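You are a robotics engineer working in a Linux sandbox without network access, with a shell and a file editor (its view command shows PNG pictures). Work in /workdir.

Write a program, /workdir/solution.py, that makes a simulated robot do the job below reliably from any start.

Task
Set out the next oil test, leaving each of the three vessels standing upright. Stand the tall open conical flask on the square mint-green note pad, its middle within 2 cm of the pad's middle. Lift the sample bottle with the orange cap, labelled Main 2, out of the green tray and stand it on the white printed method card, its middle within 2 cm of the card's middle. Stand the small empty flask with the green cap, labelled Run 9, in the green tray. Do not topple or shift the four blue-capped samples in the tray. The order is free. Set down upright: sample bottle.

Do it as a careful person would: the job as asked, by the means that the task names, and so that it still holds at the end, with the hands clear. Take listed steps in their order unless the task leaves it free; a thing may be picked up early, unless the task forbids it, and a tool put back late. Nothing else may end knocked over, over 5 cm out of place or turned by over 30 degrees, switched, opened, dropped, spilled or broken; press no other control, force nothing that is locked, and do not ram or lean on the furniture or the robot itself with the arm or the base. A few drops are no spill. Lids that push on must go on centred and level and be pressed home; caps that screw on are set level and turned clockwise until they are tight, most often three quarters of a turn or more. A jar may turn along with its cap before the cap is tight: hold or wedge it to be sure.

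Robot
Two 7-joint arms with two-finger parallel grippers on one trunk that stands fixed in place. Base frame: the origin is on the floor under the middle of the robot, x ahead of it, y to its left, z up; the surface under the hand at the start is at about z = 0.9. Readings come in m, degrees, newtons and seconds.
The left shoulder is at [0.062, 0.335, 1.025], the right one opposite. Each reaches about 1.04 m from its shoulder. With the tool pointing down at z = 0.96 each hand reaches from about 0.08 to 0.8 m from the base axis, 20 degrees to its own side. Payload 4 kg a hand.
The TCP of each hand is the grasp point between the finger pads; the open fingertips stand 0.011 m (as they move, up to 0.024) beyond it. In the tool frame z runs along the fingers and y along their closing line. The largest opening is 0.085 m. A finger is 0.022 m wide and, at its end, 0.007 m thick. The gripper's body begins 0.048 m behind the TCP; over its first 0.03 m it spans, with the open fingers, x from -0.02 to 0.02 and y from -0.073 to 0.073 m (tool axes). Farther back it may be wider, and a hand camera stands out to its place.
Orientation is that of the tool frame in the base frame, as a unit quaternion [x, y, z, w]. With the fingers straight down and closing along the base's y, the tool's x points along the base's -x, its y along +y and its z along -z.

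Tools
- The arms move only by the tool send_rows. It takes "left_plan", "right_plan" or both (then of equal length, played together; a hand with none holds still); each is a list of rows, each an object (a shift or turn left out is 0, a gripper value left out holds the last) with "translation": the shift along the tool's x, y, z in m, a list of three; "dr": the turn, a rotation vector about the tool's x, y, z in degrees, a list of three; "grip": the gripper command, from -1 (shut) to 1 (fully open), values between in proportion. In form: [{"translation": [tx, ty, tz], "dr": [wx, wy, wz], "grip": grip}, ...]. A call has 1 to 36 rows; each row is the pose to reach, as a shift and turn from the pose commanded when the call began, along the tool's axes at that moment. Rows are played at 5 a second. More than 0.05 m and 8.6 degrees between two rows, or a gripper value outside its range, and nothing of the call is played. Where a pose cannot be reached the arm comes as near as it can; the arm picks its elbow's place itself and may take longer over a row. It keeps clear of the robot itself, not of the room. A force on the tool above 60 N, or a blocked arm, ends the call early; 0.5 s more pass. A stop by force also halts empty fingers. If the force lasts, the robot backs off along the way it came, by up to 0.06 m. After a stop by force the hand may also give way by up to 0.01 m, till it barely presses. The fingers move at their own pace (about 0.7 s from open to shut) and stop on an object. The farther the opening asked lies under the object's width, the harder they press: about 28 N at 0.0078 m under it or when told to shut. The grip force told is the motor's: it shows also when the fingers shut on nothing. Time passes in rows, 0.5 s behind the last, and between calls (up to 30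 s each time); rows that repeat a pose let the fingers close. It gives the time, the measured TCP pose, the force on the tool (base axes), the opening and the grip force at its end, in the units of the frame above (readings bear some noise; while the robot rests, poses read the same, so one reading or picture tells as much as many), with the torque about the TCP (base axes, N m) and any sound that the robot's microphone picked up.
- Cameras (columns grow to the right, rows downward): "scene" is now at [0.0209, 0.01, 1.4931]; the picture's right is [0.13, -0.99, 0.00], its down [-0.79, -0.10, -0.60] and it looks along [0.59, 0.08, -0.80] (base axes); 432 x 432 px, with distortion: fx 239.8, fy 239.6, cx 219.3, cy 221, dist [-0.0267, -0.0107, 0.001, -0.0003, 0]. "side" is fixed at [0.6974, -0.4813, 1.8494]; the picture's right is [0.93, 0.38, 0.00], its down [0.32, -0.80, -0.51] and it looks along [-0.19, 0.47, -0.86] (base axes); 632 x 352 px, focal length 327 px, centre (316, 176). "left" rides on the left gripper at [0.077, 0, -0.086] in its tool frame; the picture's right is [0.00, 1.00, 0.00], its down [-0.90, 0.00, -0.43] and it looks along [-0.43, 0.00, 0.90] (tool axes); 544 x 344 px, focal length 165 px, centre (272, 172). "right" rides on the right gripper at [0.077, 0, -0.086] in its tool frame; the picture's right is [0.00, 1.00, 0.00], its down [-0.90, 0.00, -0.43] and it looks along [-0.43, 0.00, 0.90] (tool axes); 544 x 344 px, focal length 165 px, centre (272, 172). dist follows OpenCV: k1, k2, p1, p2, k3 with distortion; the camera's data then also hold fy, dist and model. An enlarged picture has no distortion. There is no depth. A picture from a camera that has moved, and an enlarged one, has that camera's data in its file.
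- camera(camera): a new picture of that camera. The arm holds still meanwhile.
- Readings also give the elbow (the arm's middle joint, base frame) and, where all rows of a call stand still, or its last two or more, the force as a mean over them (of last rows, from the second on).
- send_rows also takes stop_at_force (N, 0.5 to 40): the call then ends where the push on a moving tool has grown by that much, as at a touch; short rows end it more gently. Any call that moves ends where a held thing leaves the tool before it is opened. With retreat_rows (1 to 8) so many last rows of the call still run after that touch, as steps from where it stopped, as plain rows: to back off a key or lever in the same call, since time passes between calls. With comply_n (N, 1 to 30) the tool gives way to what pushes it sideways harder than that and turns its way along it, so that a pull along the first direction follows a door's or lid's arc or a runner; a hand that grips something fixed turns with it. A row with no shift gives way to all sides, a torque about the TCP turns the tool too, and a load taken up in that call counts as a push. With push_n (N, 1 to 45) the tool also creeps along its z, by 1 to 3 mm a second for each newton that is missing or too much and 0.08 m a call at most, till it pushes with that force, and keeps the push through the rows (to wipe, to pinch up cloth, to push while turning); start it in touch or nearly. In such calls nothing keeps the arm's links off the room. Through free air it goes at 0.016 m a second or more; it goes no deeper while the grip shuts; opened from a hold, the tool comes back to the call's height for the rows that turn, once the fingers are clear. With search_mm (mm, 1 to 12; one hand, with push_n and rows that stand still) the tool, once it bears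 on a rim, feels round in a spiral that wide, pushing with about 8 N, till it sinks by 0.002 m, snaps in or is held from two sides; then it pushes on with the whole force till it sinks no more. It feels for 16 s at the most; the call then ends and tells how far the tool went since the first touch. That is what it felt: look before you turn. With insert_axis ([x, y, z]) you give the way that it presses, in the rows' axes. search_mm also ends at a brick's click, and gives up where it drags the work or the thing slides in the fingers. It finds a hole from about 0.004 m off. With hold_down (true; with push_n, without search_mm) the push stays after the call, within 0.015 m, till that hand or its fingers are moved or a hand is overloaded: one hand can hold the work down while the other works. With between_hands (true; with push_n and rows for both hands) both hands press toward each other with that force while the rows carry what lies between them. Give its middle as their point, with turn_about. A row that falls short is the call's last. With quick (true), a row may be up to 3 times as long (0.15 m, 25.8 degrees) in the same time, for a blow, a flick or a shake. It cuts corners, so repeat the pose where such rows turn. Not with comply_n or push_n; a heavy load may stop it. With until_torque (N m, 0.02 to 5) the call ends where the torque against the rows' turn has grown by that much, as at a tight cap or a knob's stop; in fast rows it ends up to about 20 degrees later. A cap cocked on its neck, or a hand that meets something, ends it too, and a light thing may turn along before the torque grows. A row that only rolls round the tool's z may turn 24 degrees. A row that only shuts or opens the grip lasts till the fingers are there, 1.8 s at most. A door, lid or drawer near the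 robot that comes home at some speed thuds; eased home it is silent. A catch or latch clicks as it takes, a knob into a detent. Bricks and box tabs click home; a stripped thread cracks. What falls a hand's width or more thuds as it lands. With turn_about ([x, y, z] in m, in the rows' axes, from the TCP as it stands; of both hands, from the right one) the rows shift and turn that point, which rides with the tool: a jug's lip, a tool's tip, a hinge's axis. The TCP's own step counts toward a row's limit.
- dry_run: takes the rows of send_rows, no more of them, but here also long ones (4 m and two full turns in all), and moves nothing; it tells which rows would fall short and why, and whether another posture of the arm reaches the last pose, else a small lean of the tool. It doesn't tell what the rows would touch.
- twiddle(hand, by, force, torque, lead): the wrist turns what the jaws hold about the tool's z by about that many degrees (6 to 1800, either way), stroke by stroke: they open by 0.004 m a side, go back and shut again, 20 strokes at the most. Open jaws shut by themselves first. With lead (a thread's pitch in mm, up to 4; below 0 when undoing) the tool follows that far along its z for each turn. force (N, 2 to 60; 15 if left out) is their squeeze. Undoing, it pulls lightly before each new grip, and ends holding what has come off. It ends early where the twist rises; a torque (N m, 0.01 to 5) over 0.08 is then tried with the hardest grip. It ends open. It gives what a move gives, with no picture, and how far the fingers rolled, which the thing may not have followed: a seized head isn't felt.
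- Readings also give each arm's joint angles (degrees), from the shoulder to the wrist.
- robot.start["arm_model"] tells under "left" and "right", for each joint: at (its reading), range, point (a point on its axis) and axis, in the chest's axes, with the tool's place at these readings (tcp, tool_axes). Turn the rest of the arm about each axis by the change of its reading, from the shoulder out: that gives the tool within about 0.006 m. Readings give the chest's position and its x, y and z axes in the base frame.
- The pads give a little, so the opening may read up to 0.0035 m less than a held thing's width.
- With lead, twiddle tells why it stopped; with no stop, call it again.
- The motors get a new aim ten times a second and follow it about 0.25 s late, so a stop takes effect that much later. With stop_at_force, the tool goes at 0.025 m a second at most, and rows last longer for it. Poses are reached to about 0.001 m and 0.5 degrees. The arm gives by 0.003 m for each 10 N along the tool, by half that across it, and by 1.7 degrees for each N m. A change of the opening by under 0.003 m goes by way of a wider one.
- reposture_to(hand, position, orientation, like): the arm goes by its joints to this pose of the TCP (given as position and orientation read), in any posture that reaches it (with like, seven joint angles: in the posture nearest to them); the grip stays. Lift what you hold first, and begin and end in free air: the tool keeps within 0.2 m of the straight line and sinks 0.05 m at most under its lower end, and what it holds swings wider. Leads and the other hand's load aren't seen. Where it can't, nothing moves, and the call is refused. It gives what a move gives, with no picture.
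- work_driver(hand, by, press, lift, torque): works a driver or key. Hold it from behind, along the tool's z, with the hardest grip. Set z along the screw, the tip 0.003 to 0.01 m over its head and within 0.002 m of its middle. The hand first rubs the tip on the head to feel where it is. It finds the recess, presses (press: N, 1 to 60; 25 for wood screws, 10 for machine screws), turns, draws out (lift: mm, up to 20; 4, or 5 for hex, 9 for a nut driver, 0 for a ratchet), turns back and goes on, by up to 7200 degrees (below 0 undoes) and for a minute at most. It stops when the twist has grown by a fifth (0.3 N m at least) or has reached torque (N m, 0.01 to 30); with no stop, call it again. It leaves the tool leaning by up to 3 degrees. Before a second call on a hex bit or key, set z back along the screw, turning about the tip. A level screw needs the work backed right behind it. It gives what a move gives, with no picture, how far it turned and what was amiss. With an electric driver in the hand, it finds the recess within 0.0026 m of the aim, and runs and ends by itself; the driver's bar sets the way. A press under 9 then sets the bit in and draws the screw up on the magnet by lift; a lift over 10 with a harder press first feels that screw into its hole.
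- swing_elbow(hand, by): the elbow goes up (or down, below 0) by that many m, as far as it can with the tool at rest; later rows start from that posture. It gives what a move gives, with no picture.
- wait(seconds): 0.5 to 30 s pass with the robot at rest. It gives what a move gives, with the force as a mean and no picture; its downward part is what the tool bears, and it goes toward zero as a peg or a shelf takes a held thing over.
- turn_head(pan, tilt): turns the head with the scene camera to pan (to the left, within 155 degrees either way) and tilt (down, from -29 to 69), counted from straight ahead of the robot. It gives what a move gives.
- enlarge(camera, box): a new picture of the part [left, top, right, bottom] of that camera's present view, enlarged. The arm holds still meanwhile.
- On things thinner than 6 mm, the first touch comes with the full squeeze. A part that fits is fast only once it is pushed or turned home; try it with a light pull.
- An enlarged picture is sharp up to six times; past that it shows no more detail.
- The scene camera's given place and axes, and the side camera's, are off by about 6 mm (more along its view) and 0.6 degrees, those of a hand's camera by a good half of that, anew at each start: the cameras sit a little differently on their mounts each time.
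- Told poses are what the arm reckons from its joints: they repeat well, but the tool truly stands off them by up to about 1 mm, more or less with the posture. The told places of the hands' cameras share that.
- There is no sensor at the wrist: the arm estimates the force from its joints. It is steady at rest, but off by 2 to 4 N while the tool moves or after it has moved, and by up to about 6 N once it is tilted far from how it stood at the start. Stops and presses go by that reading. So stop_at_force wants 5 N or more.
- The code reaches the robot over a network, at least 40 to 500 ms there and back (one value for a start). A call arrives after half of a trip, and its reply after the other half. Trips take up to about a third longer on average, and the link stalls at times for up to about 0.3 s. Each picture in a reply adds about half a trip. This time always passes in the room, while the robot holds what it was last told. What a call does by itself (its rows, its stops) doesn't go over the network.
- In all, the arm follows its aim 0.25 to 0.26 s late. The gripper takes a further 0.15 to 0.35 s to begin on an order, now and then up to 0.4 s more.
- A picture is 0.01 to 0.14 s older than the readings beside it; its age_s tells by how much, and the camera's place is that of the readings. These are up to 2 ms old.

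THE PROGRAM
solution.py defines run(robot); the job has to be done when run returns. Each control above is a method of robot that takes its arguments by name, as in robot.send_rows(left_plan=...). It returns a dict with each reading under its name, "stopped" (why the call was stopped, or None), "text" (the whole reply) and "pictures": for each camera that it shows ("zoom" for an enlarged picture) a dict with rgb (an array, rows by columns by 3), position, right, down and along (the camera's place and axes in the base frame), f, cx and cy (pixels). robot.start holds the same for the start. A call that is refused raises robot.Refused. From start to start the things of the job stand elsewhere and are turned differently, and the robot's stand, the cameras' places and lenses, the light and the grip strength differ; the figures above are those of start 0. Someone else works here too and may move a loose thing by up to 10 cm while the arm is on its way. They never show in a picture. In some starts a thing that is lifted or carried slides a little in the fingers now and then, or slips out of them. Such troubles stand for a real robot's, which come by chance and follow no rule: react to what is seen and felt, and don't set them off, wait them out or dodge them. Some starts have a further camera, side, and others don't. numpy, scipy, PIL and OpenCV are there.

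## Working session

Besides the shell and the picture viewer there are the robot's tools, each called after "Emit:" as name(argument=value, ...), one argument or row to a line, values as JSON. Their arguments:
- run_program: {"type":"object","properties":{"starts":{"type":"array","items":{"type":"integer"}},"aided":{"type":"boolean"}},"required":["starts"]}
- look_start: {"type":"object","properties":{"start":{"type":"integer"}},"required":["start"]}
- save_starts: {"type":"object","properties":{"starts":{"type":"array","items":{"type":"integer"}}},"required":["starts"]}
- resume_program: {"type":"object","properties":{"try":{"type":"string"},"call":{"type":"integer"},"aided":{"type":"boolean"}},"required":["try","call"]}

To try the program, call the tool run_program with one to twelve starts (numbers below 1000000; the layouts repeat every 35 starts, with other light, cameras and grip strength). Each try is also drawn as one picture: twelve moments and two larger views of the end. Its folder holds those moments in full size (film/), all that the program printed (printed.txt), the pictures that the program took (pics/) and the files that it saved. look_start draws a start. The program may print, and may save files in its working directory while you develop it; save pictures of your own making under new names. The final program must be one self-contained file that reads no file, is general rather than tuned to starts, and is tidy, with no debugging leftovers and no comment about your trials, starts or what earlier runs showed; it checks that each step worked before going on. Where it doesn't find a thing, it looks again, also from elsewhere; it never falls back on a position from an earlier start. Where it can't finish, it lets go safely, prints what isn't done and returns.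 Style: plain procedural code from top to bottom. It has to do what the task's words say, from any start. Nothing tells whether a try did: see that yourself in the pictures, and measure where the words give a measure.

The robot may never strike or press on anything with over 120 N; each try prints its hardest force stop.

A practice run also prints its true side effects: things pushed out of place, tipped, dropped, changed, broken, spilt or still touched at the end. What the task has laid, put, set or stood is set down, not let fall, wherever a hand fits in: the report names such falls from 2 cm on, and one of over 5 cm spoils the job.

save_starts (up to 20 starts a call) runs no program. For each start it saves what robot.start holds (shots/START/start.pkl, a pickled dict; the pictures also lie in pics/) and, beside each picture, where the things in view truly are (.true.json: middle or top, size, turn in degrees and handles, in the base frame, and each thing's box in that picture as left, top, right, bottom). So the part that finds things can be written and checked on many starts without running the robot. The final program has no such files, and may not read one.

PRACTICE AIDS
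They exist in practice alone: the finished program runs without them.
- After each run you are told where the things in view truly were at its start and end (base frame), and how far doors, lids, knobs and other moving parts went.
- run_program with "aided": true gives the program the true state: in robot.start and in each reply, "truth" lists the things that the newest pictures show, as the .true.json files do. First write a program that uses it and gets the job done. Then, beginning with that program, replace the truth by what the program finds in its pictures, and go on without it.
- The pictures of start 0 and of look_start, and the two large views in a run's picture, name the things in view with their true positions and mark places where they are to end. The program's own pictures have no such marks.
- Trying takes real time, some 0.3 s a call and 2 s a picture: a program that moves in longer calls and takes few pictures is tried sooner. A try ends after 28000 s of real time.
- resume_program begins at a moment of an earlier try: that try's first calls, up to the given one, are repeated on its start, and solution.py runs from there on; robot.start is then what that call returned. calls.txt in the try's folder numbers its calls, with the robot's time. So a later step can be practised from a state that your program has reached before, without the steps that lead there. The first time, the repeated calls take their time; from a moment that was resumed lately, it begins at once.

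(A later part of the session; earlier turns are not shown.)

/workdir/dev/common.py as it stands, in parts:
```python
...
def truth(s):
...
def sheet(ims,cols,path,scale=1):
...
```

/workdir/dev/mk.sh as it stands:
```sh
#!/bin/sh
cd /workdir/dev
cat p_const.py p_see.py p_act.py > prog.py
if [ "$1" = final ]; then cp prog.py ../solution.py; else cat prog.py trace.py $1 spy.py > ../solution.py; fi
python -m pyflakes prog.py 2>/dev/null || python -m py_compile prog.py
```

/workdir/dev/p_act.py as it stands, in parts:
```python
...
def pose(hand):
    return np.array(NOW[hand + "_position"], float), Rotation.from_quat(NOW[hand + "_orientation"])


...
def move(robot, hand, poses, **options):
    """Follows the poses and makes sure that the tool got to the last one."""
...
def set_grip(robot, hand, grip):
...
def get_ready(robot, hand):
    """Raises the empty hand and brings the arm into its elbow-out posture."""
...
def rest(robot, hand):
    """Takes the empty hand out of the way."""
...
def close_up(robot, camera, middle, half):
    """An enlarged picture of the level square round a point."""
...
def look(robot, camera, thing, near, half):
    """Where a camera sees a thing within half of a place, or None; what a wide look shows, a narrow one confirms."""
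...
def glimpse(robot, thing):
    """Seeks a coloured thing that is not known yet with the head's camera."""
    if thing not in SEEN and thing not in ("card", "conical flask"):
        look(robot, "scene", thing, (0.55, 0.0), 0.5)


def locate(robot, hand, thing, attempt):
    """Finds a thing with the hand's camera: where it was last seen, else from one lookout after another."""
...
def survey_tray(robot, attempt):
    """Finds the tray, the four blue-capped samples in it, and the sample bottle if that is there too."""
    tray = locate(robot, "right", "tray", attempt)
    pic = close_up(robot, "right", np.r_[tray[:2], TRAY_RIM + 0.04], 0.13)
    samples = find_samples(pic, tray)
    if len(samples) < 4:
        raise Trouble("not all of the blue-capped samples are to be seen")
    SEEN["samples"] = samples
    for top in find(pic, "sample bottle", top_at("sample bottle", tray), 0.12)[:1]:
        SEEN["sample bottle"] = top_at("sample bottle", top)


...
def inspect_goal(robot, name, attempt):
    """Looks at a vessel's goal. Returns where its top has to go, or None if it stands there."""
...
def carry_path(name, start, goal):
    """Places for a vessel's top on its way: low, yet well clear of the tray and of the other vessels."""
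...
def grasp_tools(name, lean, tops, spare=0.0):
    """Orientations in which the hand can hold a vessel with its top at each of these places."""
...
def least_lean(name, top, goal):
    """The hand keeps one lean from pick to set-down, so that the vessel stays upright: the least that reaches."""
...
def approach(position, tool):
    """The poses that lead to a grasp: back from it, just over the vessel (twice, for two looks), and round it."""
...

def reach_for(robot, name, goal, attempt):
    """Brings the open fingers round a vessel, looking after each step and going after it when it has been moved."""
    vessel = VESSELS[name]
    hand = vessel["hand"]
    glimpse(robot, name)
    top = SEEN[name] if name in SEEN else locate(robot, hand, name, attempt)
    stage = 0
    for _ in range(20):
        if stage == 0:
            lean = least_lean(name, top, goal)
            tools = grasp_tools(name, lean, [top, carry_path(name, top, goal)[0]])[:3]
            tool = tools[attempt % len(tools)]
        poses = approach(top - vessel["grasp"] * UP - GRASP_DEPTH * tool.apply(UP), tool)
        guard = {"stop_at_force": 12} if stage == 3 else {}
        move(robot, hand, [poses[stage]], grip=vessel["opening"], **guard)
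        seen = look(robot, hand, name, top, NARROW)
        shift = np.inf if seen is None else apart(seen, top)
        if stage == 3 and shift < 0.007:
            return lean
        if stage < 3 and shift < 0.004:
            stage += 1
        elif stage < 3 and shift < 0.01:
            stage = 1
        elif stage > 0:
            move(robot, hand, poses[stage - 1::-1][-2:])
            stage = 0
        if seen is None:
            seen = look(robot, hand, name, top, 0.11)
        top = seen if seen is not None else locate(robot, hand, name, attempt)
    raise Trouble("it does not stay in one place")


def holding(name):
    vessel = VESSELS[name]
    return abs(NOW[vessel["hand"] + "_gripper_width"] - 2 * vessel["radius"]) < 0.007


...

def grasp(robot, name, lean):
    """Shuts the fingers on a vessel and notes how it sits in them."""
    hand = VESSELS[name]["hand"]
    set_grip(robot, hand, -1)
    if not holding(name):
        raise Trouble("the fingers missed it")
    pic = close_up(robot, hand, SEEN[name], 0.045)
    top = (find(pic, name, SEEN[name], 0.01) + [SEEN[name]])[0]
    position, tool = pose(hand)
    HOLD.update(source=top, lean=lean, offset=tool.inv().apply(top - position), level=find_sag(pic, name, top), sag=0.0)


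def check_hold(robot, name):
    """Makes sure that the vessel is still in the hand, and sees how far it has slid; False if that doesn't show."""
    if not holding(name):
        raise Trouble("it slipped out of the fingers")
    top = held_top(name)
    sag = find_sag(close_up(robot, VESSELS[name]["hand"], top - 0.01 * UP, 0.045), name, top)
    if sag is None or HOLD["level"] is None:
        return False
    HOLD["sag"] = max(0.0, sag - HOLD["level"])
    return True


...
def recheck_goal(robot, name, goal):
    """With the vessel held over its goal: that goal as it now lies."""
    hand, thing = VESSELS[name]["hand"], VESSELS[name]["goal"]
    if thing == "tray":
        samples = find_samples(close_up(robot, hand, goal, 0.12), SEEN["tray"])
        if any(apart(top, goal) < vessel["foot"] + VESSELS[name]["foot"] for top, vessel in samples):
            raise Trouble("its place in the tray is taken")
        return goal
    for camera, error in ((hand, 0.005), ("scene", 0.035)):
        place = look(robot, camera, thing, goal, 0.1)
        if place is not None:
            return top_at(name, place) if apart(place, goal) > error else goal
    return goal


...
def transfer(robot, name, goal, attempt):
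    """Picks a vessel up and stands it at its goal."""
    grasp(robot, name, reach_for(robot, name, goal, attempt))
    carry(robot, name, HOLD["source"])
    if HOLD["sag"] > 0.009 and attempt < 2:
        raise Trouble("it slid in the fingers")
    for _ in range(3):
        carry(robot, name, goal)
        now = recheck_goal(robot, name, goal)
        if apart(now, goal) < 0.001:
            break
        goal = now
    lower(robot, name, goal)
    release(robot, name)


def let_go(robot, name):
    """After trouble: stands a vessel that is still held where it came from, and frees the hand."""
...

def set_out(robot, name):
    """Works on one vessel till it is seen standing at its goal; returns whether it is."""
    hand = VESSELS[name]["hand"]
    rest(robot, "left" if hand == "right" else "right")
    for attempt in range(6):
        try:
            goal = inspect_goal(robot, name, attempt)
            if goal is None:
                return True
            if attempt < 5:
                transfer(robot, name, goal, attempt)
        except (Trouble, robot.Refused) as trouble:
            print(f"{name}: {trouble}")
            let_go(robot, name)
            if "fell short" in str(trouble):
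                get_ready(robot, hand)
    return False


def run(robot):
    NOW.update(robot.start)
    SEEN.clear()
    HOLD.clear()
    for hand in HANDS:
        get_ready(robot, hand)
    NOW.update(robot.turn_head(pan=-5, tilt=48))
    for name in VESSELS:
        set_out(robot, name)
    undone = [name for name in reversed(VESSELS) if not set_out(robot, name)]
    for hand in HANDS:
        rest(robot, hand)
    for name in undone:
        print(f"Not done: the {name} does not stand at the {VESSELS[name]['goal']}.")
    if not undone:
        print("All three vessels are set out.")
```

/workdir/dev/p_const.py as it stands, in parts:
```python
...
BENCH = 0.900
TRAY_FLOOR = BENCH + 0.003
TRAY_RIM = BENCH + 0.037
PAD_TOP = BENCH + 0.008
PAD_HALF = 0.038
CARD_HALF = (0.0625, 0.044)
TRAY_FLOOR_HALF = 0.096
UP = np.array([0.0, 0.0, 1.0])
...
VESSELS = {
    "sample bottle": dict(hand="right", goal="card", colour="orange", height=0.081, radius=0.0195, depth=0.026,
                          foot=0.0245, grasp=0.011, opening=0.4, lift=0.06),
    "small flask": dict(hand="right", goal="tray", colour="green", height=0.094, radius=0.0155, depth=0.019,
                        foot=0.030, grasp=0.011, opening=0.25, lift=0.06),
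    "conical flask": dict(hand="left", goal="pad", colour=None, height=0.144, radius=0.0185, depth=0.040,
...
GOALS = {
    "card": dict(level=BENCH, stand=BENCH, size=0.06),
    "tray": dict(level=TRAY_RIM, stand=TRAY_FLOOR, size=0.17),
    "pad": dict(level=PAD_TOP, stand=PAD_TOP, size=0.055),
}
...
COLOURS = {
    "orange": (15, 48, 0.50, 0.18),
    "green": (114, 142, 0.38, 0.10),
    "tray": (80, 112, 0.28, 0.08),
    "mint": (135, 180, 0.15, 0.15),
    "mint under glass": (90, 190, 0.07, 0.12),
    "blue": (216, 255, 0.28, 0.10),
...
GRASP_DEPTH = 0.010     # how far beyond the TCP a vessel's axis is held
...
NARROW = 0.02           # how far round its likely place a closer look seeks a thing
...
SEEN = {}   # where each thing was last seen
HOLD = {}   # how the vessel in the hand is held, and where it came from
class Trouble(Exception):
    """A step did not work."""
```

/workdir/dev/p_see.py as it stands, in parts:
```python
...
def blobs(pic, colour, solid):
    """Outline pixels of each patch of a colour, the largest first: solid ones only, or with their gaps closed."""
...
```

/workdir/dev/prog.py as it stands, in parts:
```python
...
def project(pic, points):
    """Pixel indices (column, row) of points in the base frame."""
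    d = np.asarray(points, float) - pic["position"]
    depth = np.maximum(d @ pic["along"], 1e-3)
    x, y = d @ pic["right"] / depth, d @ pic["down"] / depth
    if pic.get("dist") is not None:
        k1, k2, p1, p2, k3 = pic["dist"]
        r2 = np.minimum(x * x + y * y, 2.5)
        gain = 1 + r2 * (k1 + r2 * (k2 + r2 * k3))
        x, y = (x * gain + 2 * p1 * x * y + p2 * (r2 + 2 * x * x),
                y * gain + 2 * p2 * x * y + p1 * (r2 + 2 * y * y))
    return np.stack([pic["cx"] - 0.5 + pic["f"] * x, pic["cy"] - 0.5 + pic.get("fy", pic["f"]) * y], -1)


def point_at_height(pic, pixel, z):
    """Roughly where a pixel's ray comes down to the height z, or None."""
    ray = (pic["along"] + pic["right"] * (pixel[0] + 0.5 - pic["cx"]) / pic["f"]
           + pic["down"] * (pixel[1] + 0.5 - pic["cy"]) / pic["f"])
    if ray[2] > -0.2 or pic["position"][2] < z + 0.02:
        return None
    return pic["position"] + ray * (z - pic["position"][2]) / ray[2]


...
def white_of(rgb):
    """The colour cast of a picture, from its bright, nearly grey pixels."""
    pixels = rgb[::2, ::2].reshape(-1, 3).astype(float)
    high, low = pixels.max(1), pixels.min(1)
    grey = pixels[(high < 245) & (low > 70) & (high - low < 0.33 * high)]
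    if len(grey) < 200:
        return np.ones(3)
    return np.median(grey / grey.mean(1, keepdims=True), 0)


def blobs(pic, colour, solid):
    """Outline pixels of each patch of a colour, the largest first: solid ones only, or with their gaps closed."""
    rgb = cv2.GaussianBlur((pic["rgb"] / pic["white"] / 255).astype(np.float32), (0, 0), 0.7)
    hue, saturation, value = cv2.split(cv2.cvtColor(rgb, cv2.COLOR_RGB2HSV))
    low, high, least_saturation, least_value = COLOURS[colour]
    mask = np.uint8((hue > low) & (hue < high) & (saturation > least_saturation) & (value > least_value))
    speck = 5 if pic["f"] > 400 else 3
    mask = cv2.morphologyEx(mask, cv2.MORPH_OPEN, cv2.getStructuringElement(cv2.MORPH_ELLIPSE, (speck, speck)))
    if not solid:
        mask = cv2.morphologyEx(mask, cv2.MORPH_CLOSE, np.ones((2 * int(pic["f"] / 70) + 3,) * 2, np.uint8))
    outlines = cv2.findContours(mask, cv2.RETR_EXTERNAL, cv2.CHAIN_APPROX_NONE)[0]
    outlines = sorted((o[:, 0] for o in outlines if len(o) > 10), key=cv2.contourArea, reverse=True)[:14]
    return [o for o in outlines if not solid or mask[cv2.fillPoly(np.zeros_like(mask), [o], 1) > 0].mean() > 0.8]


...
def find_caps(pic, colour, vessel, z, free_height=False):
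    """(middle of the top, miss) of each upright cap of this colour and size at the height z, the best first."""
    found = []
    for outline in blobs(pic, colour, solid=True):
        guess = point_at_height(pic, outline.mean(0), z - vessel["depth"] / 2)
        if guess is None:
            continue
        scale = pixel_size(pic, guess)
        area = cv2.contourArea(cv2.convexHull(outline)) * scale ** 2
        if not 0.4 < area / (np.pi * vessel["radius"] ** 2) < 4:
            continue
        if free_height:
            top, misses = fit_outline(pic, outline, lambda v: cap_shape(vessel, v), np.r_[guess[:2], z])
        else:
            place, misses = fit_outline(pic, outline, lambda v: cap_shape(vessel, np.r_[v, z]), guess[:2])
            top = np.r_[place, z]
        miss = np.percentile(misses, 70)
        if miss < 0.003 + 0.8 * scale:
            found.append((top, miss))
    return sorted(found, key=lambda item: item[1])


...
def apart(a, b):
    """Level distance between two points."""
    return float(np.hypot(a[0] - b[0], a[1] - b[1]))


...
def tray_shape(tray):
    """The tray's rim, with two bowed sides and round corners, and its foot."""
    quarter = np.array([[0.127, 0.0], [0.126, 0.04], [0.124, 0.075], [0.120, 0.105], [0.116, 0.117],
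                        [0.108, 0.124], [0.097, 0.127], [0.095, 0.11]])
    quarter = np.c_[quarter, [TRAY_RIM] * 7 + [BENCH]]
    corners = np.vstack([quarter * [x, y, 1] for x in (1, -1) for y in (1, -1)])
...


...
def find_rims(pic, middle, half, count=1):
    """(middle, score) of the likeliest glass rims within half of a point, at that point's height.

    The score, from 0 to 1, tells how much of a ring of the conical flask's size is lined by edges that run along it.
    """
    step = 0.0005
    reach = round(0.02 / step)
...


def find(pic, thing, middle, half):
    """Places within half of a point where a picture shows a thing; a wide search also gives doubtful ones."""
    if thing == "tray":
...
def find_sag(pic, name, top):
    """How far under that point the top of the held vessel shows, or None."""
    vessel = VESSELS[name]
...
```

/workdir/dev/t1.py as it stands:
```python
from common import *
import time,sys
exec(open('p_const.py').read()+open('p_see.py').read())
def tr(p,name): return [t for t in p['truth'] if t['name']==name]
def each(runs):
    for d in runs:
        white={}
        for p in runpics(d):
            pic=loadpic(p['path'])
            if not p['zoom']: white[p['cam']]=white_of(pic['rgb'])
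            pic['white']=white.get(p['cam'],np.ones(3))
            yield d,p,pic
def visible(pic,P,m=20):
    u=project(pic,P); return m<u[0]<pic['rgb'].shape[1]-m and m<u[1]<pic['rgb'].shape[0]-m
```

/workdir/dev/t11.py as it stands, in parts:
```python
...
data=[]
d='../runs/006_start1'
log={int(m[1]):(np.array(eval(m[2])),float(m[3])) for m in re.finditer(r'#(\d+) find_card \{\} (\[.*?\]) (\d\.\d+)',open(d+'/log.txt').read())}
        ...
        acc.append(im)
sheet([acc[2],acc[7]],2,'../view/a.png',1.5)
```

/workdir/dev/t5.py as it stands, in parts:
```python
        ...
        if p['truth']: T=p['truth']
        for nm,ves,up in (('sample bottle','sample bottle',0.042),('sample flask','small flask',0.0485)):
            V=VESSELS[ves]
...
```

```bash
cd /workdir/dev; cat > t10.py <<'E'
exec(open('t1.py').read())
d='../runs/006_start1'
ims=[]
for _,p,pic in each([d]):
    if p['n'] in (212,213,227,286,288,295,278,276,237):
        im=pic['rgb'].copy()
        if p['cam']=='left':
            for o in blobs(pic,'mint under glass',False): cv2.polylines(im,[o.astype(np.int32)],True,(255,0,255),1)
        cv2.putText(im,str(p['n']),(2,12),0,0.45,(255,0,0))
        ims.append(im)
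sheet(ims,3,'../view/a.png')
E
python t10.py
```

```text
(no output)
```

View /workdir/view/a.png

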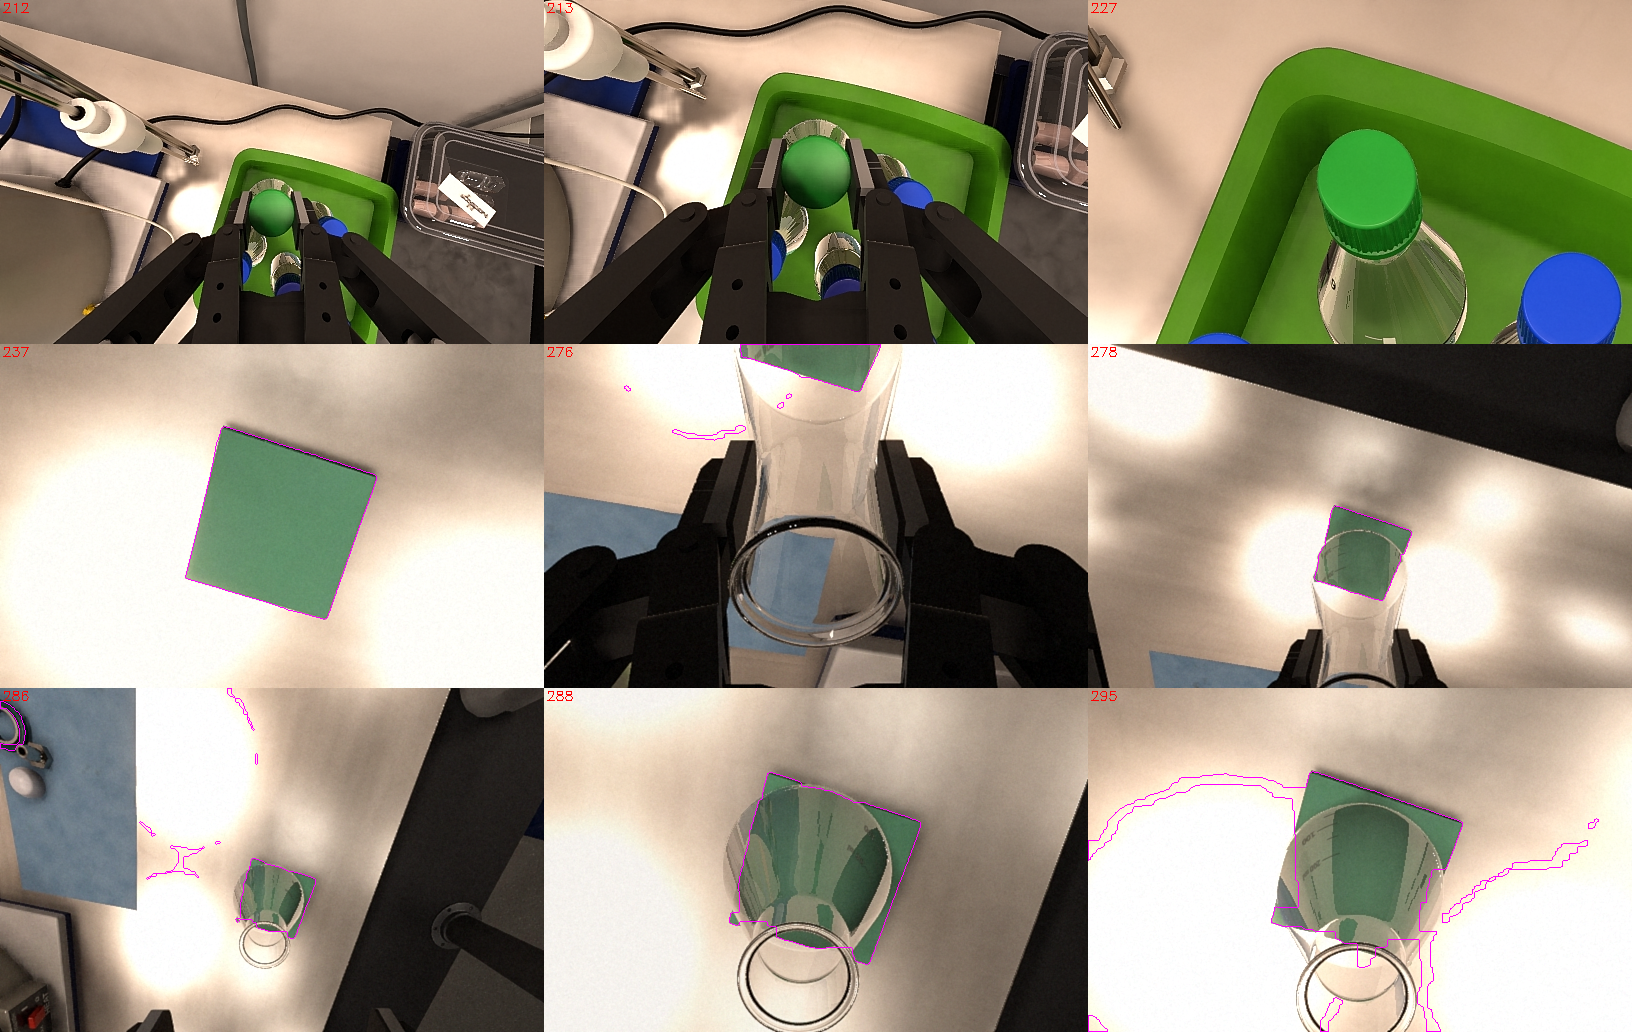

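```bash
cd /workdir/dev; cat > p_see.py <<'E'
# ---------------------------------------------------------------- geometry

def circle(count):
    angles = np.arange(count) * 2 * np.pi / count
    return np.stack([np.cos(angles), np.sin(angles), np.zeros(count)], -1)


def turned(points, yaw):
    return Rotation.from_rotvec(yaw * UP).apply(points)


def apart(a, b):
    """Level distance between two points."""
    return float(np.hypot(a[0] - b[0], a[1] - b[1]))


def wall_gap(point, tray):
    """How far inside the walls of the tray, given as (x, y, yaw), a point is."""
    return TRAY_FLOOR_HALF - np.abs(turned(np.r_[point[:2] - tray[:2], 0], -tray[2])).max()


def cylinder(top, radius, depth):
    rim = circle(40) * radius + top
    return np.vstack([rim, rim - depth * UP])


def tray_shape(tray):
    """The tray's rim, with two bowed sides and round corners, and its foot."""
    quarter = np.array([[0.127, 0.0], [0.126, 0.04], [0.124, 0.075], [0.120, 0.105], [0.116, 0.117],
                        [0.108, 0.124], [0.097, 0.127], [0.095, 0.11]])
    quarter = np.c_[quarter, [TRAY_RIM] * 7 + [BENCH]]
    corners = np.vstack([quarter * [x, y, 1] for x in (1, -1) for y in (1, -1)])
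    return turned(corners, tray[2]) + [tray[0], tray[1], 0]


def pad_shape(pad):
    corners = turned(circle(4) * PAD_HALF * np.sqrt(2), pad[2]) + [pad[0], pad[1], BENCH]
    return np.vstack([corners, corners + (PAD_TOP - BENCH) * UP])


# ---------------------------------------------------------------- pictures

def project(pic, points):
    """Pixel indices (column, row) of points in the base frame."""
    d = np.asarray(points, float) - pic["position"]
    depth = np.maximum(d @ pic["along"], 1e-3)
    x, y = d @ pic["right"] / depth, d @ pic["down"] / depth
    if pic.get("dist") is not None:
        k1, k2, p1, p2, k3 = pic["dist"]
        r2 = np.minimum(x * x + y * y, 2.5)
        gain = 1 + r2 * (k1 + r2 * (k2 + r2 * k3))
        x, y = (x * gain + 2 * p1 * x * y + p2 * (r2 + 2 * x * x),
                y * gain + 2 * p2 * x * y + p1 * (r2 + 2 * y * y))
    return np.stack([pic["cx"] - 0.5 + pic["f"] * x, pic["cy"] - 0.5 + pic.get("fy", pic["f"]) * y], -1)


def point_at_height(pic, pixel, z):
    """Roughly where a pixel's ray comes down to the height z, or None."""
    ray = (pic["along"] + pic["right"] * (pixel[0] + 0.5 - pic["cx"]) / pic["f"]
           + pic["down"] * (pixel[1] + 0.5 - pic["cy"]) / pic["f"])
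    if ray[2] > -0.2 or pic["position"][2] < z + 0.02:
        return None
    return pic["position"] + ray * (z - pic["position"][2]) / ray[2]


def pixel_size(pic, point):
    return max((np.asarray(point) - pic["position"]) @ pic["along"], 0.02) / pic["f"]


def white_of(rgb):
    """The colour cast of a picture, from its bright, nearly grey pixels."""
    pixels = rgb[::2, ::2].reshape(-1, 3).astype(float)
    high, low = pixels.max(1), pixels.min(1)
    grey = pixels[(high < 245) & (low > 70) & (high - low < 0.33 * high)]
    if len(grey) < 200:
        return np.ones(3)
    return np.median(grey / grey.mean(1, keepdims=True), 0)


def balanced(pic):
    """The picture without its colour cast; glare stays white."""
    return np.float32(np.minimum(pic["rgb"] * (pic["white"].max() / pic["white"]), 255))


def plan_view(pic, middle, half, step):
    """The level square round a point as seen from above: its colours, where it is in view, and its points."""
    ticks = np.arange(-round(half / step), round(half / step) + 1) * step
    grid = np.asarray(middle) + np.stack(np.broadcast_arrays(-ticks[:, None], -ticks[None, :], 0.0), -1)
    pixels = np.float32(project(pic, grid))
    rgb = cv2.GaussianBlur(balanced(pic), (0, 0), max(0.4, 0.45 * step / pixel_size(pic, middle)))
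    rgb = np.maximum(cv2.remap(rgb, pixels[..., 0], pixels[..., 1], cv2.INTER_CUBIC), 0)
    rows, columns = pic["rgb"].shape[:2]
    return rgb, ((pixels > 2) & (pixels < [columns - 3, rows - 3])).all(-1), grid


def patches(pic, colour, solid):
    """Outline pixels of each patch of a colour, the largest first: solid ones only, or with their gaps closed."""
    rgb = cv2.GaussianBlur(balanced(pic) / 255, (0, 0), 0.7)
    hue, saturation, value = cv2.split(cv2.cvtColor(rgb, cv2.COLOR_RGB2HSV))
    low, high, least_saturation, least_value = COLOURS[colour]
    mask = np.uint8((hue > low) & (hue < high) & (saturation > least_saturation) & (value > least_value))
    speck = 5 if pic["f"] > 400 else 3
    mask = cv2.morphologyEx(mask, cv2.MORPH_OPEN, cv2.getStructuringElement(cv2.MORPH_ELLIPSE, (speck, speck)))
    if not solid:
        mask = cv2.morphologyEx(mask, cv2.MORPH_CLOSE, np.ones((2 * int(pic["f"] / 70) + 3,) * 2, np.uint8))
    outlines = cv2.findContours(mask, cv2.RETR_EXTERNAL, cv2.CHAIN_APPROX_NONE)[0]
    outlines = sorted((o[:, 0] for o in outlines if len(o) > 10), key=cv2.contourArea, reverse=True)[:14]
    return [o for o in outlines if not solid or mask[cv2.fillPoly(np.zeros_like(mask), [o], 1) > 0].mean() > 0.8]


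def overhang(pic, outline, corners):
    """By how many pixels a solid's silhouette stands out over an outline, in 32 directions."""
    directions = circle(32)[:, :2].T
    return (project(pic, corners) @ directions).max(0) - (outline @ directions).max(0) - 0.3


def fit_outline(pic, outline, shape, guess):
    """Moves a solid, shape(values) -> corners, till its silhouette is the outline; gives values and misses in m."""
    scale = pixel_size(pic, shape(guess).mean(0))
    hull = cv2.convexHull(outline)[:, 0]

    def misses(values):
        return overhang(pic, hull, shape(values)) * scale

    values = least_squares(misses, guess, x_scale=0.01, max_nfev=12).x
    values = least_squares(misses, values, loss="cauchy", f_scale=max(0.0007, scale), x_scale=0.01, max_nfev=20).x
    return values, np.abs(misses(values))


# ---------------------------------------------------------------- finding things in a picture

def find_caps(pic, colour, vessel, z, free_height=False):
    """(middle of the top, miss) of each upright cap of this colour and size at the height z, the best first."""
    def shape(values):
        return cylinder(np.r_[values, z][:3], vessel["radius"], vessel["depth"])

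    found = []
    for outline in patches(pic, colour, solid=True):
        guess = point_at_height(pic, outline.mean(0), z - vessel["depth"] / 2)
        if guess is None:
            continue
        scale = pixel_size(pic, guess)
        area = cv2.contourArea(cv2.convexHull(outline)) * scale ** 2
        if 0.4 < area / (np.pi * vessel["radius"] ** 2) < 4:
            values, misses = fit_outline(pic, outline, shape, guess if free_height else guess[:2])
            if np.percentile(misses, 70) < 0.003 + 0.8 * scale:
                found.append((np.r_[values, z][:3], np.percentile(misses, 70)))
    return sorted(found, key=lambda item: item[1])


def find_samples(pic, tray):
    """(top, vessel of the same build) of each blue-capped sample in the tray."""
    found = [(miss, top, vessel) for vessel in (VESSELS["sample bottle"], VESSELS["small flask"])
             for top, miss in find_caps(pic, "blue", vessel, TRAY_FLOOR + vessel["height"])]
    samples = []
    for _, top, vessel in sorted(found, key=lambda item: item[0]):
        if wall_gap(top, tray) > -0.01 and all(apart(top, other) > 0.03 for other, _ in samples):
            samples.append((top, vessel))
    return samples


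def find_square(pic, thing, colours, shape, slack):
    """(x, y, yaw) of the tray or the pad, or None. Where it was last seen, a part of its outline is enough."""
    outlines = [outline for colour in colours for outline in patches(pic, colour, solid=False)[:3]]
    for outline in outlines:
        guess = point_at_height(pic, cv2.minAreaRect(outline)[0], GOALS[thing]["level"])
        if guess is None:
            continue
        fits = [fit_outline(pic, outline, shape, np.r_[guess[:2], yaw]) for yaw in np.radians([0, 30, 60, 90, 135])]
        place, misses = min(fits, key=lambda fit: np.minimum(fit[1], 0.01).mean())
        if np.percentile(misses, 70) < slack + 1.5 * pixel_size(pic, guess):
            return place
    if thing in SEEN:
        corners = shape(SEEN[thing])
        for outline in outlines:
            if np.percentile(np.abs(overhang(pic, outline, corners)), 30) * pixel_size(pic, corners.mean(0)) < slack:
                return SEEN[thing]
    return None


def card_print(step, degrees):
    """The card's border, heading and three lines of print as a square picture of ink, and the area that it covers."""
    half = round(0.08 / step) * 4
    across, down = np.meshgrid(*[np.arange(-half - 1.5, half + 2) * step / 4] * 2)
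    c, s = np.cos(np.radians(degrees)), np.sin(np.radians(degrees))
    u, v = c * across + s * down, c * down - s * across
    edge = np.maximum(np.abs(u) - CARD_HALF[0], np.abs(v) - CARD_HALF[1])
    ink = 1.2 * (np.abs(edge) < 0.0007)
    for left, right, line, size in ((-0.053, 0.0185, -0.022, 0.005), (-0.046, 0.056, 0.0003, 0.002),
                                    (-0.046, 0.0285, 0.0148, 0.0023), (-0.046, 0.0555, 0.029, 0.0022)):
        ink += (u > left) & (u < right) & (np.abs(v - line) < size)
    size = (half // 2 + 1,) * 2
    ink = cv2.GaussianBlur(cv2.resize(np.float32(ink), size, interpolation=cv2.INTER_AREA), (0, 0), 0.0012 / step)
    area = cv2.resize(np.float32(edge < 0.003), size, interpolation=cv2.INTER_NEAREST)
    return ink * area, area


def ink_map(pic, middle, half, step):
    """Fine dark marks on the bench, where they could show (not in glare or under a thing), and the map's points."""
    bottle = VESSELS["sample bottle"]
    pic = dict(pic, rgb=pic["rgb"].copy())
    for top, _ in find_caps(pic, "orange", bottle, BENCH + bottle["height"]):
        body = cylinder(top - 0.02 * UP, bottle["foot"] + 0.002, bottle["height"] - 0.02)
        cv2.fillConvexPoly(pic["rgb"], cv2.convexHull(np.int32(project(pic, body))), 0)
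    rgb, inside, grid = plan_view(pic, middle, half, step / 4)
    grey = rgb.mean(-1)
    paper = cv2.morphologyEx(grey, cv2.MORPH_CLOSE, np.ones((9, 9), np.uint8))
    soft = cv2.blur(rgb, (5, 5))
    plain = inside & (paper > 70) & (soft.max(-1) - soft.min(-1) < 0.25 * soft.max(-1))
    glare = cv2.erode(rgb.min(-1), np.ones((5, 5), np.uint8)) > 249
    shown = cv2.erode(np.float32(plain), np.ones((9, 9), np.uint8)) * ~glare
    ink = np.float32(np.clip((paper - grey) / (paper + 10) - 0.02, 0, 0.12)) * shown
    ink = cv2.GaussianBlur(ink, (0, 0), 0.0015 * 4 / step) * shown
    return ink[::4, ::4].copy(), shown[::4, ::4].copy(), grid[::4, ::4]


def find_card(pic, middle, half):
    """(middle, likeness) of the best match for the method card's print within half of a point."""
    step = 0.002
    ink, shown, grid = ink_map(pic, middle, half + 0.08, step)

    def match(degrees):
        marks, area = card_print(step, degrees)
        count, ink_sum, ink_squares, mark_sum, mark_squares, both = (
            cv2.matchTemplate(image, pattern, cv2.TM_CCORR) for image, pattern in
            ((shown, area), (ink, area), (ink ** 2, area), (shown, marks), (shown, marks ** 2), (ink, marks)))
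        count = np.maximum(count, 1)
        spread = np.maximum(ink_squares - ink_sum ** 2 / count, 0) + count * 0.002 ** 2
        spread *= np.maximum(mark_squares - mark_sum ** 2 / count, 1)
        likeness = (both - ink_sum * mark_sum / count) / np.sqrt(spread) * (count / area.sum()) ** 0.3
        row, column = np.unravel_index(likeness.argmax(), likeness.shape)
        return likeness.max(), degrees, grid[row + len(marks) // 2, column + len(marks) // 2]

    rough = max((match(degrees) for degrees in range(0, 360, 4)), key=lambda item: item[0])
    likeness, _, place = max((match(rough[1] + more) for more in range(-2, 3)), key=lambda item: item[0])
    return place, float(likeness)


def find_rims(pic, middle, half, count=1):
    """(middle, score) of the likeliest glass rims within half of a point, at that point's height.

    The score, from 0 to 1, tells how much of a ring of the conical flask's size is lined by edges that run along it.
    """
    step = 0.0005
    reach = round(0.02 / step)
    rgb, inside, grid = plan_view(pic, middle, half + reach * step, step)
    shade = np.log(cv2.GaussianBlur(rgb.mean(-1), (0, 0), 0.7) + 25)
    slope = (cv2.Sobel(shade, cv2.CV_32F, 1, 0) + 1j * cv2.Sobel(shade, cv2.CV_32F, 0, 1)) / 8
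    faint = 0.03 * min(1.0, step / pixel_size(pic, middle) + 0.2)
    lines = slope ** 2 / (np.abs(slope) ** 2 + faint ** 2) * inside
    ticks = np.arange(-reach, reach + 1) * step
    offset = ticks[None, :] + 1j * ticks[:, None]
    band = np.exp(-((np.abs(offset) - 0.0171) / 0.0022) ** 4)
    ring = band * np.exp(2j * np.angle(offset)) / band.sum()
    scores = sum(cv2.matchTemplate(np.float32(part(lines)), np.float32(part(ring)), cv2.TM_CCORR)
                 for part in (np.real, np.imag))
    grid = grid[reach:-reach, reach:-reach]
    found = []
    for _ in range(count):
        row, column = np.unravel_index(scores.argmax(), scores.shape)
        found.append((grid[row, column], float(scores[row, column])))
        scores[np.linalg.norm(grid - grid[row, column], axis=-1) < NARROW] = -1
    return found


def find(pic, thing, middle, half):
    """Places within half of a point where a picture shows a thing; a wide search also gives doubtful ones."""
    wide = half > NARROW
    if thing == "tray":
        found = [find_square(pic, thing, ["tray"], tray_shape, 0.007)]
    elif thing == "pad":
        found = [find_square(pic, thing, ["mint", "mint under glass"], pad_shape, 0.003)]
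    elif thing == "card":
        place, likeness = find_card(pic, middle, half)
        unmoved = thing in SEEN and apart(place, SEEN[thing]) < 0.005
        found = [place] if likeness > (0.35 if wide or unmoved else 0.6) else []
    elif thing == "conical flask":
        found = [top for top, score in find_rims(pic, middle, half, 3) if score > (0.2 if wide else 0.42)]
    else:
        found = [top for top, _ in find_caps(pic, VESSELS[thing]["colour"], VESSELS[thing], middle[2])]
    return [place for place in found if place is not None and apart(place, middle) < 1.5 * half]


def find_sag(pic, name, top):
    """How far under that point the top of the held vessel shows, or None."""
    vessel = VESSELS[name]
    if vessel["colour"]:
        caps = find_caps(pic, vessel["colour"], vessel, top[2], free_height=True)
        return next((top[2] - cap[2] for cap, _ in caps if apart(cap, top) < 0.02), None)
    score, sag = max((find_rims(pic, top - sag * UP, 0.002)[0][1], sag) for sag in np.arange(-0.01, 0.045, 0.002))
    return sag if score > 0.3 else None


E
python - <<'E'
s=open('p_act.py').read()
a=s.index('def reach_for'); b=s.index('def holding')
s=s[:a]+'''def reach_for(robot, name, goal, attempt):
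    """Brings the open fingers round a vessel, looking after each step and starting anew when it has been moved.

    Returns the hand's lean and the vessel's top as seen from above.
    """
    vessel = VESSELS[name]
    hand = vessel["hand"]
    glimpse(robot, name)
    top = last = SEEN[name] if name in SEEN else locate(robot, hand, name, attempt)
    stage = 0
    for _ in range(24):
        if stage == 0:
            lean = least_lean(name, top, goal)
            tools = grasp_tools(name, lean, [top, carry_path(name, top, goal)[0]])[:3]
            tool = tools[attempt % len(tools)]
        poses = approach(top - vessel["grasp"] * UP - GRASP_DEPTH * tool.apply(UP), tool)
        guard = {"stop_at_force": 12} if stage == 3 else {}
        move(robot, hand, [poses[stage]], grip=vessel["opening"], **guard)
        seen = look(robot, hand, name, last, NARROW)
        if seen is not None and apart(seen, last) < (0.012, 0.006, 0.003, 0.007)[stage]:
            if stage == 3:
                return lean, top
            top, last, stage = seen if stage == 0 else top, seen, stage + 1
            continue
        if stage > 0:
            move(robot, hand, poses[stage - 1::-1])
        seen = look(robot, hand, name, last, 0.11)
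        top = last = seen if seen is not None else locate(robot, hand, name, attempt)
        stage = 0
    raise Trouble("it does not stay in one place")


'''+s[b:]
a=s.index('def grasp(robot'); b=s.index('def check_hold')
s=s[:a]+'''def grasp(robot, name, lean, top):
    """Shuts the fingers on a vessel and notes how it sits in them: they have centred it along their closing line."""
    hand = VESSELS[name]["hand"]
    set_grip(robot, hand, -1)
    if not holding(name):
        raise Trouble("the fingers missed it")
    position, tool = pose(hand)
    pic = close_up(robot, hand, top, 0.045)
    closing = tool.apply([0, 1, 0])
    for seen in find(pic, name, top, 0.012)[:1]:
        top = top + closing * ((seen - top) @ closing)
    HOLD.update(source=top, lean=lean, offset=tool.inv().apply(top - position), level=find_sag(pic, name, top), sag=0.0)


'''+s[b:]
s=s.replace("grasp(robot, name, reach_for(robot, name, goal, attempt))","grasp(robot, name, *reach_for(robot, name, goal, attempt))")
s=s.replace('''        samples = find_samples(close_up(robot, hand, goal, 0.12), SEEN["tray"])
        if any(apart(top, goal) < vessel["foot"] + VESSELS[name]["foot"] for top, vessel in samples):
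            raise Trouble("its place in the tray is taken")
        return goal
''','''        tray = SEEN[thing]
        if look(robot, hand, thing, tray, NARROW) is None or apart(SEEN[thing], tray) > 0.015:
            raise Trouble("the tray is no longer where it was")
        return goal
''')
a=s.index('def set_out'); b=s.index('def run(')
s=s[:a]+'''def set_out(robot, name):
    """Works on one vessel till it is seen standing at its goal; returns whether it is."""
    hand = VESSELS[name]["hand"]
    rest(robot, "left" if hand == "right" else "right")
    attempt = 0
    for rounds_left in range(6, -1, -1):
        try:
            goal = inspect_goal(robot, name, attempt)
            if goal is None:
                return True
            if rounds_left:
                transfer(robot, name, goal, attempt)
        except (Trouble, robot.Refused) as trouble:
            print(f"{name}: {trouble}")
            attempt += 1
            let_go(robot, name)
            if "fell short" in str(trouble):
                get_ready(robot, hand)
    return False


'''+s[b:]
open('p_act.py','w').write(s)
E
sed -i 's/return g$/return g/' trace.py; ./mk.sh
cat > t7.py <<'E'
exec(open('t1.py').read())
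for d in sorted(glob.glob('../runs/005_*'))+['../runs/006_start1']:
    s=int(d.split('start')[1]); T=truth(s); o=''; o2=''
    pad=np.array([t for t in T if t['name']=='mint note pad'][0]['centre'])
    n=ok=0
    for _,p,pic in each([d]):
        if p['cam']=='left' and visible(pic,pad,60):
            f=find(pic,'pad',pad,0.02); n+=1; ok+=bool(f)
            if not f: o+=f" {p['n']}{p['cam'][0]}{'z' if p['zoom'] else ''}"
            else: o2+=' %d'%(apart(f[0],pad)*1e3)
    print(s,n,ok,'pad miss',o,'| err',o2)
E
python t7.py; python t5.py | grep -v "  fixed\|  free"
```

```text
1 7 7 pad miss  | err  5 3 2 2 2 3 3
10 13 12 pad miss  99l | err  1 2 2 2 2 2 1 2 1 0 0 0
11 7 7 pad miss  | err  3 3 2 2 2 2 3
3 7 7 pad miss  | err  4 3 4 4 3 4 4
4 7 7 pad miss  | err  7 7 7 7 6 6 6
5 13 13 pad miss  | err  7 7 6 6 7 7 6 6 4 5 5 5 6
6 8 8 pad miss  | err  4 3 3 3 3 2 3 3
7 7 5 pad miss  98l 101l | err  5 5 3 4 5
8 7 7 pad miss  | err  2 2 2 2 2 3 2
9 13 13 pad miss  | err  2 2 2 2 2 2 3 4 4 4 4 4 4
1 36 32 pad miss  294l 311l 313l 314lz | err  3 3 3 3 3 4 4 3 4 4 3 3 3 4 3 3 3 2 2 2 2 2 2 3 3 3 3 6 4 6 3 3
('sample bottle', 'right', 'far', False) 40 miss [] multi []
('sample bottle', 'right', 'far', True) 10 miss [] multi []
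('sample bottle', 'right', 'held', False) 82 miss [(11, 33), (11, 36)] multi [(3, 55)]
('sample bottle', 'right', 'held', True) 17 miss [(3, 45)] multi [(11, 39), (8, 39)]
('sample bottle', 'right', 'near', False) 54 miss [(11, 63), (3, 79), (5, 64), (6, 63), (8, 63), (9, 63)] multi []
('sample bottle', 'right', 'near', True) 34 miss [] multi []
('sample bottle', 'scene', 'far', False) 40 miss [(11, 107), (3, 119), (5, 29), (5, 35), (5, 105), (6, 34), (7, 103), (9, 34)] multi []
('small flask', 'right', 'far', False) 10 miss [(10, 9), (5, 9), (6, 9), (7, 9), (8, 9), (9, 9)] multi []
('small flask', 'right', 'held', False) 80 miss [] multi []
('small flask', 'right', 'held', True) 20 miss [] multi []
('small flask', 'right', 'near', False) 30 miss [] multi []
('small flask', 'right', 'near', True) 30 miss [] multi []
('small flask', 'scene', 'far', False) 40 miss [(1, 8), (1, 29), (1, 34), (1, 102), (4, 103), (5, 105), (9, 103)] multi []
```

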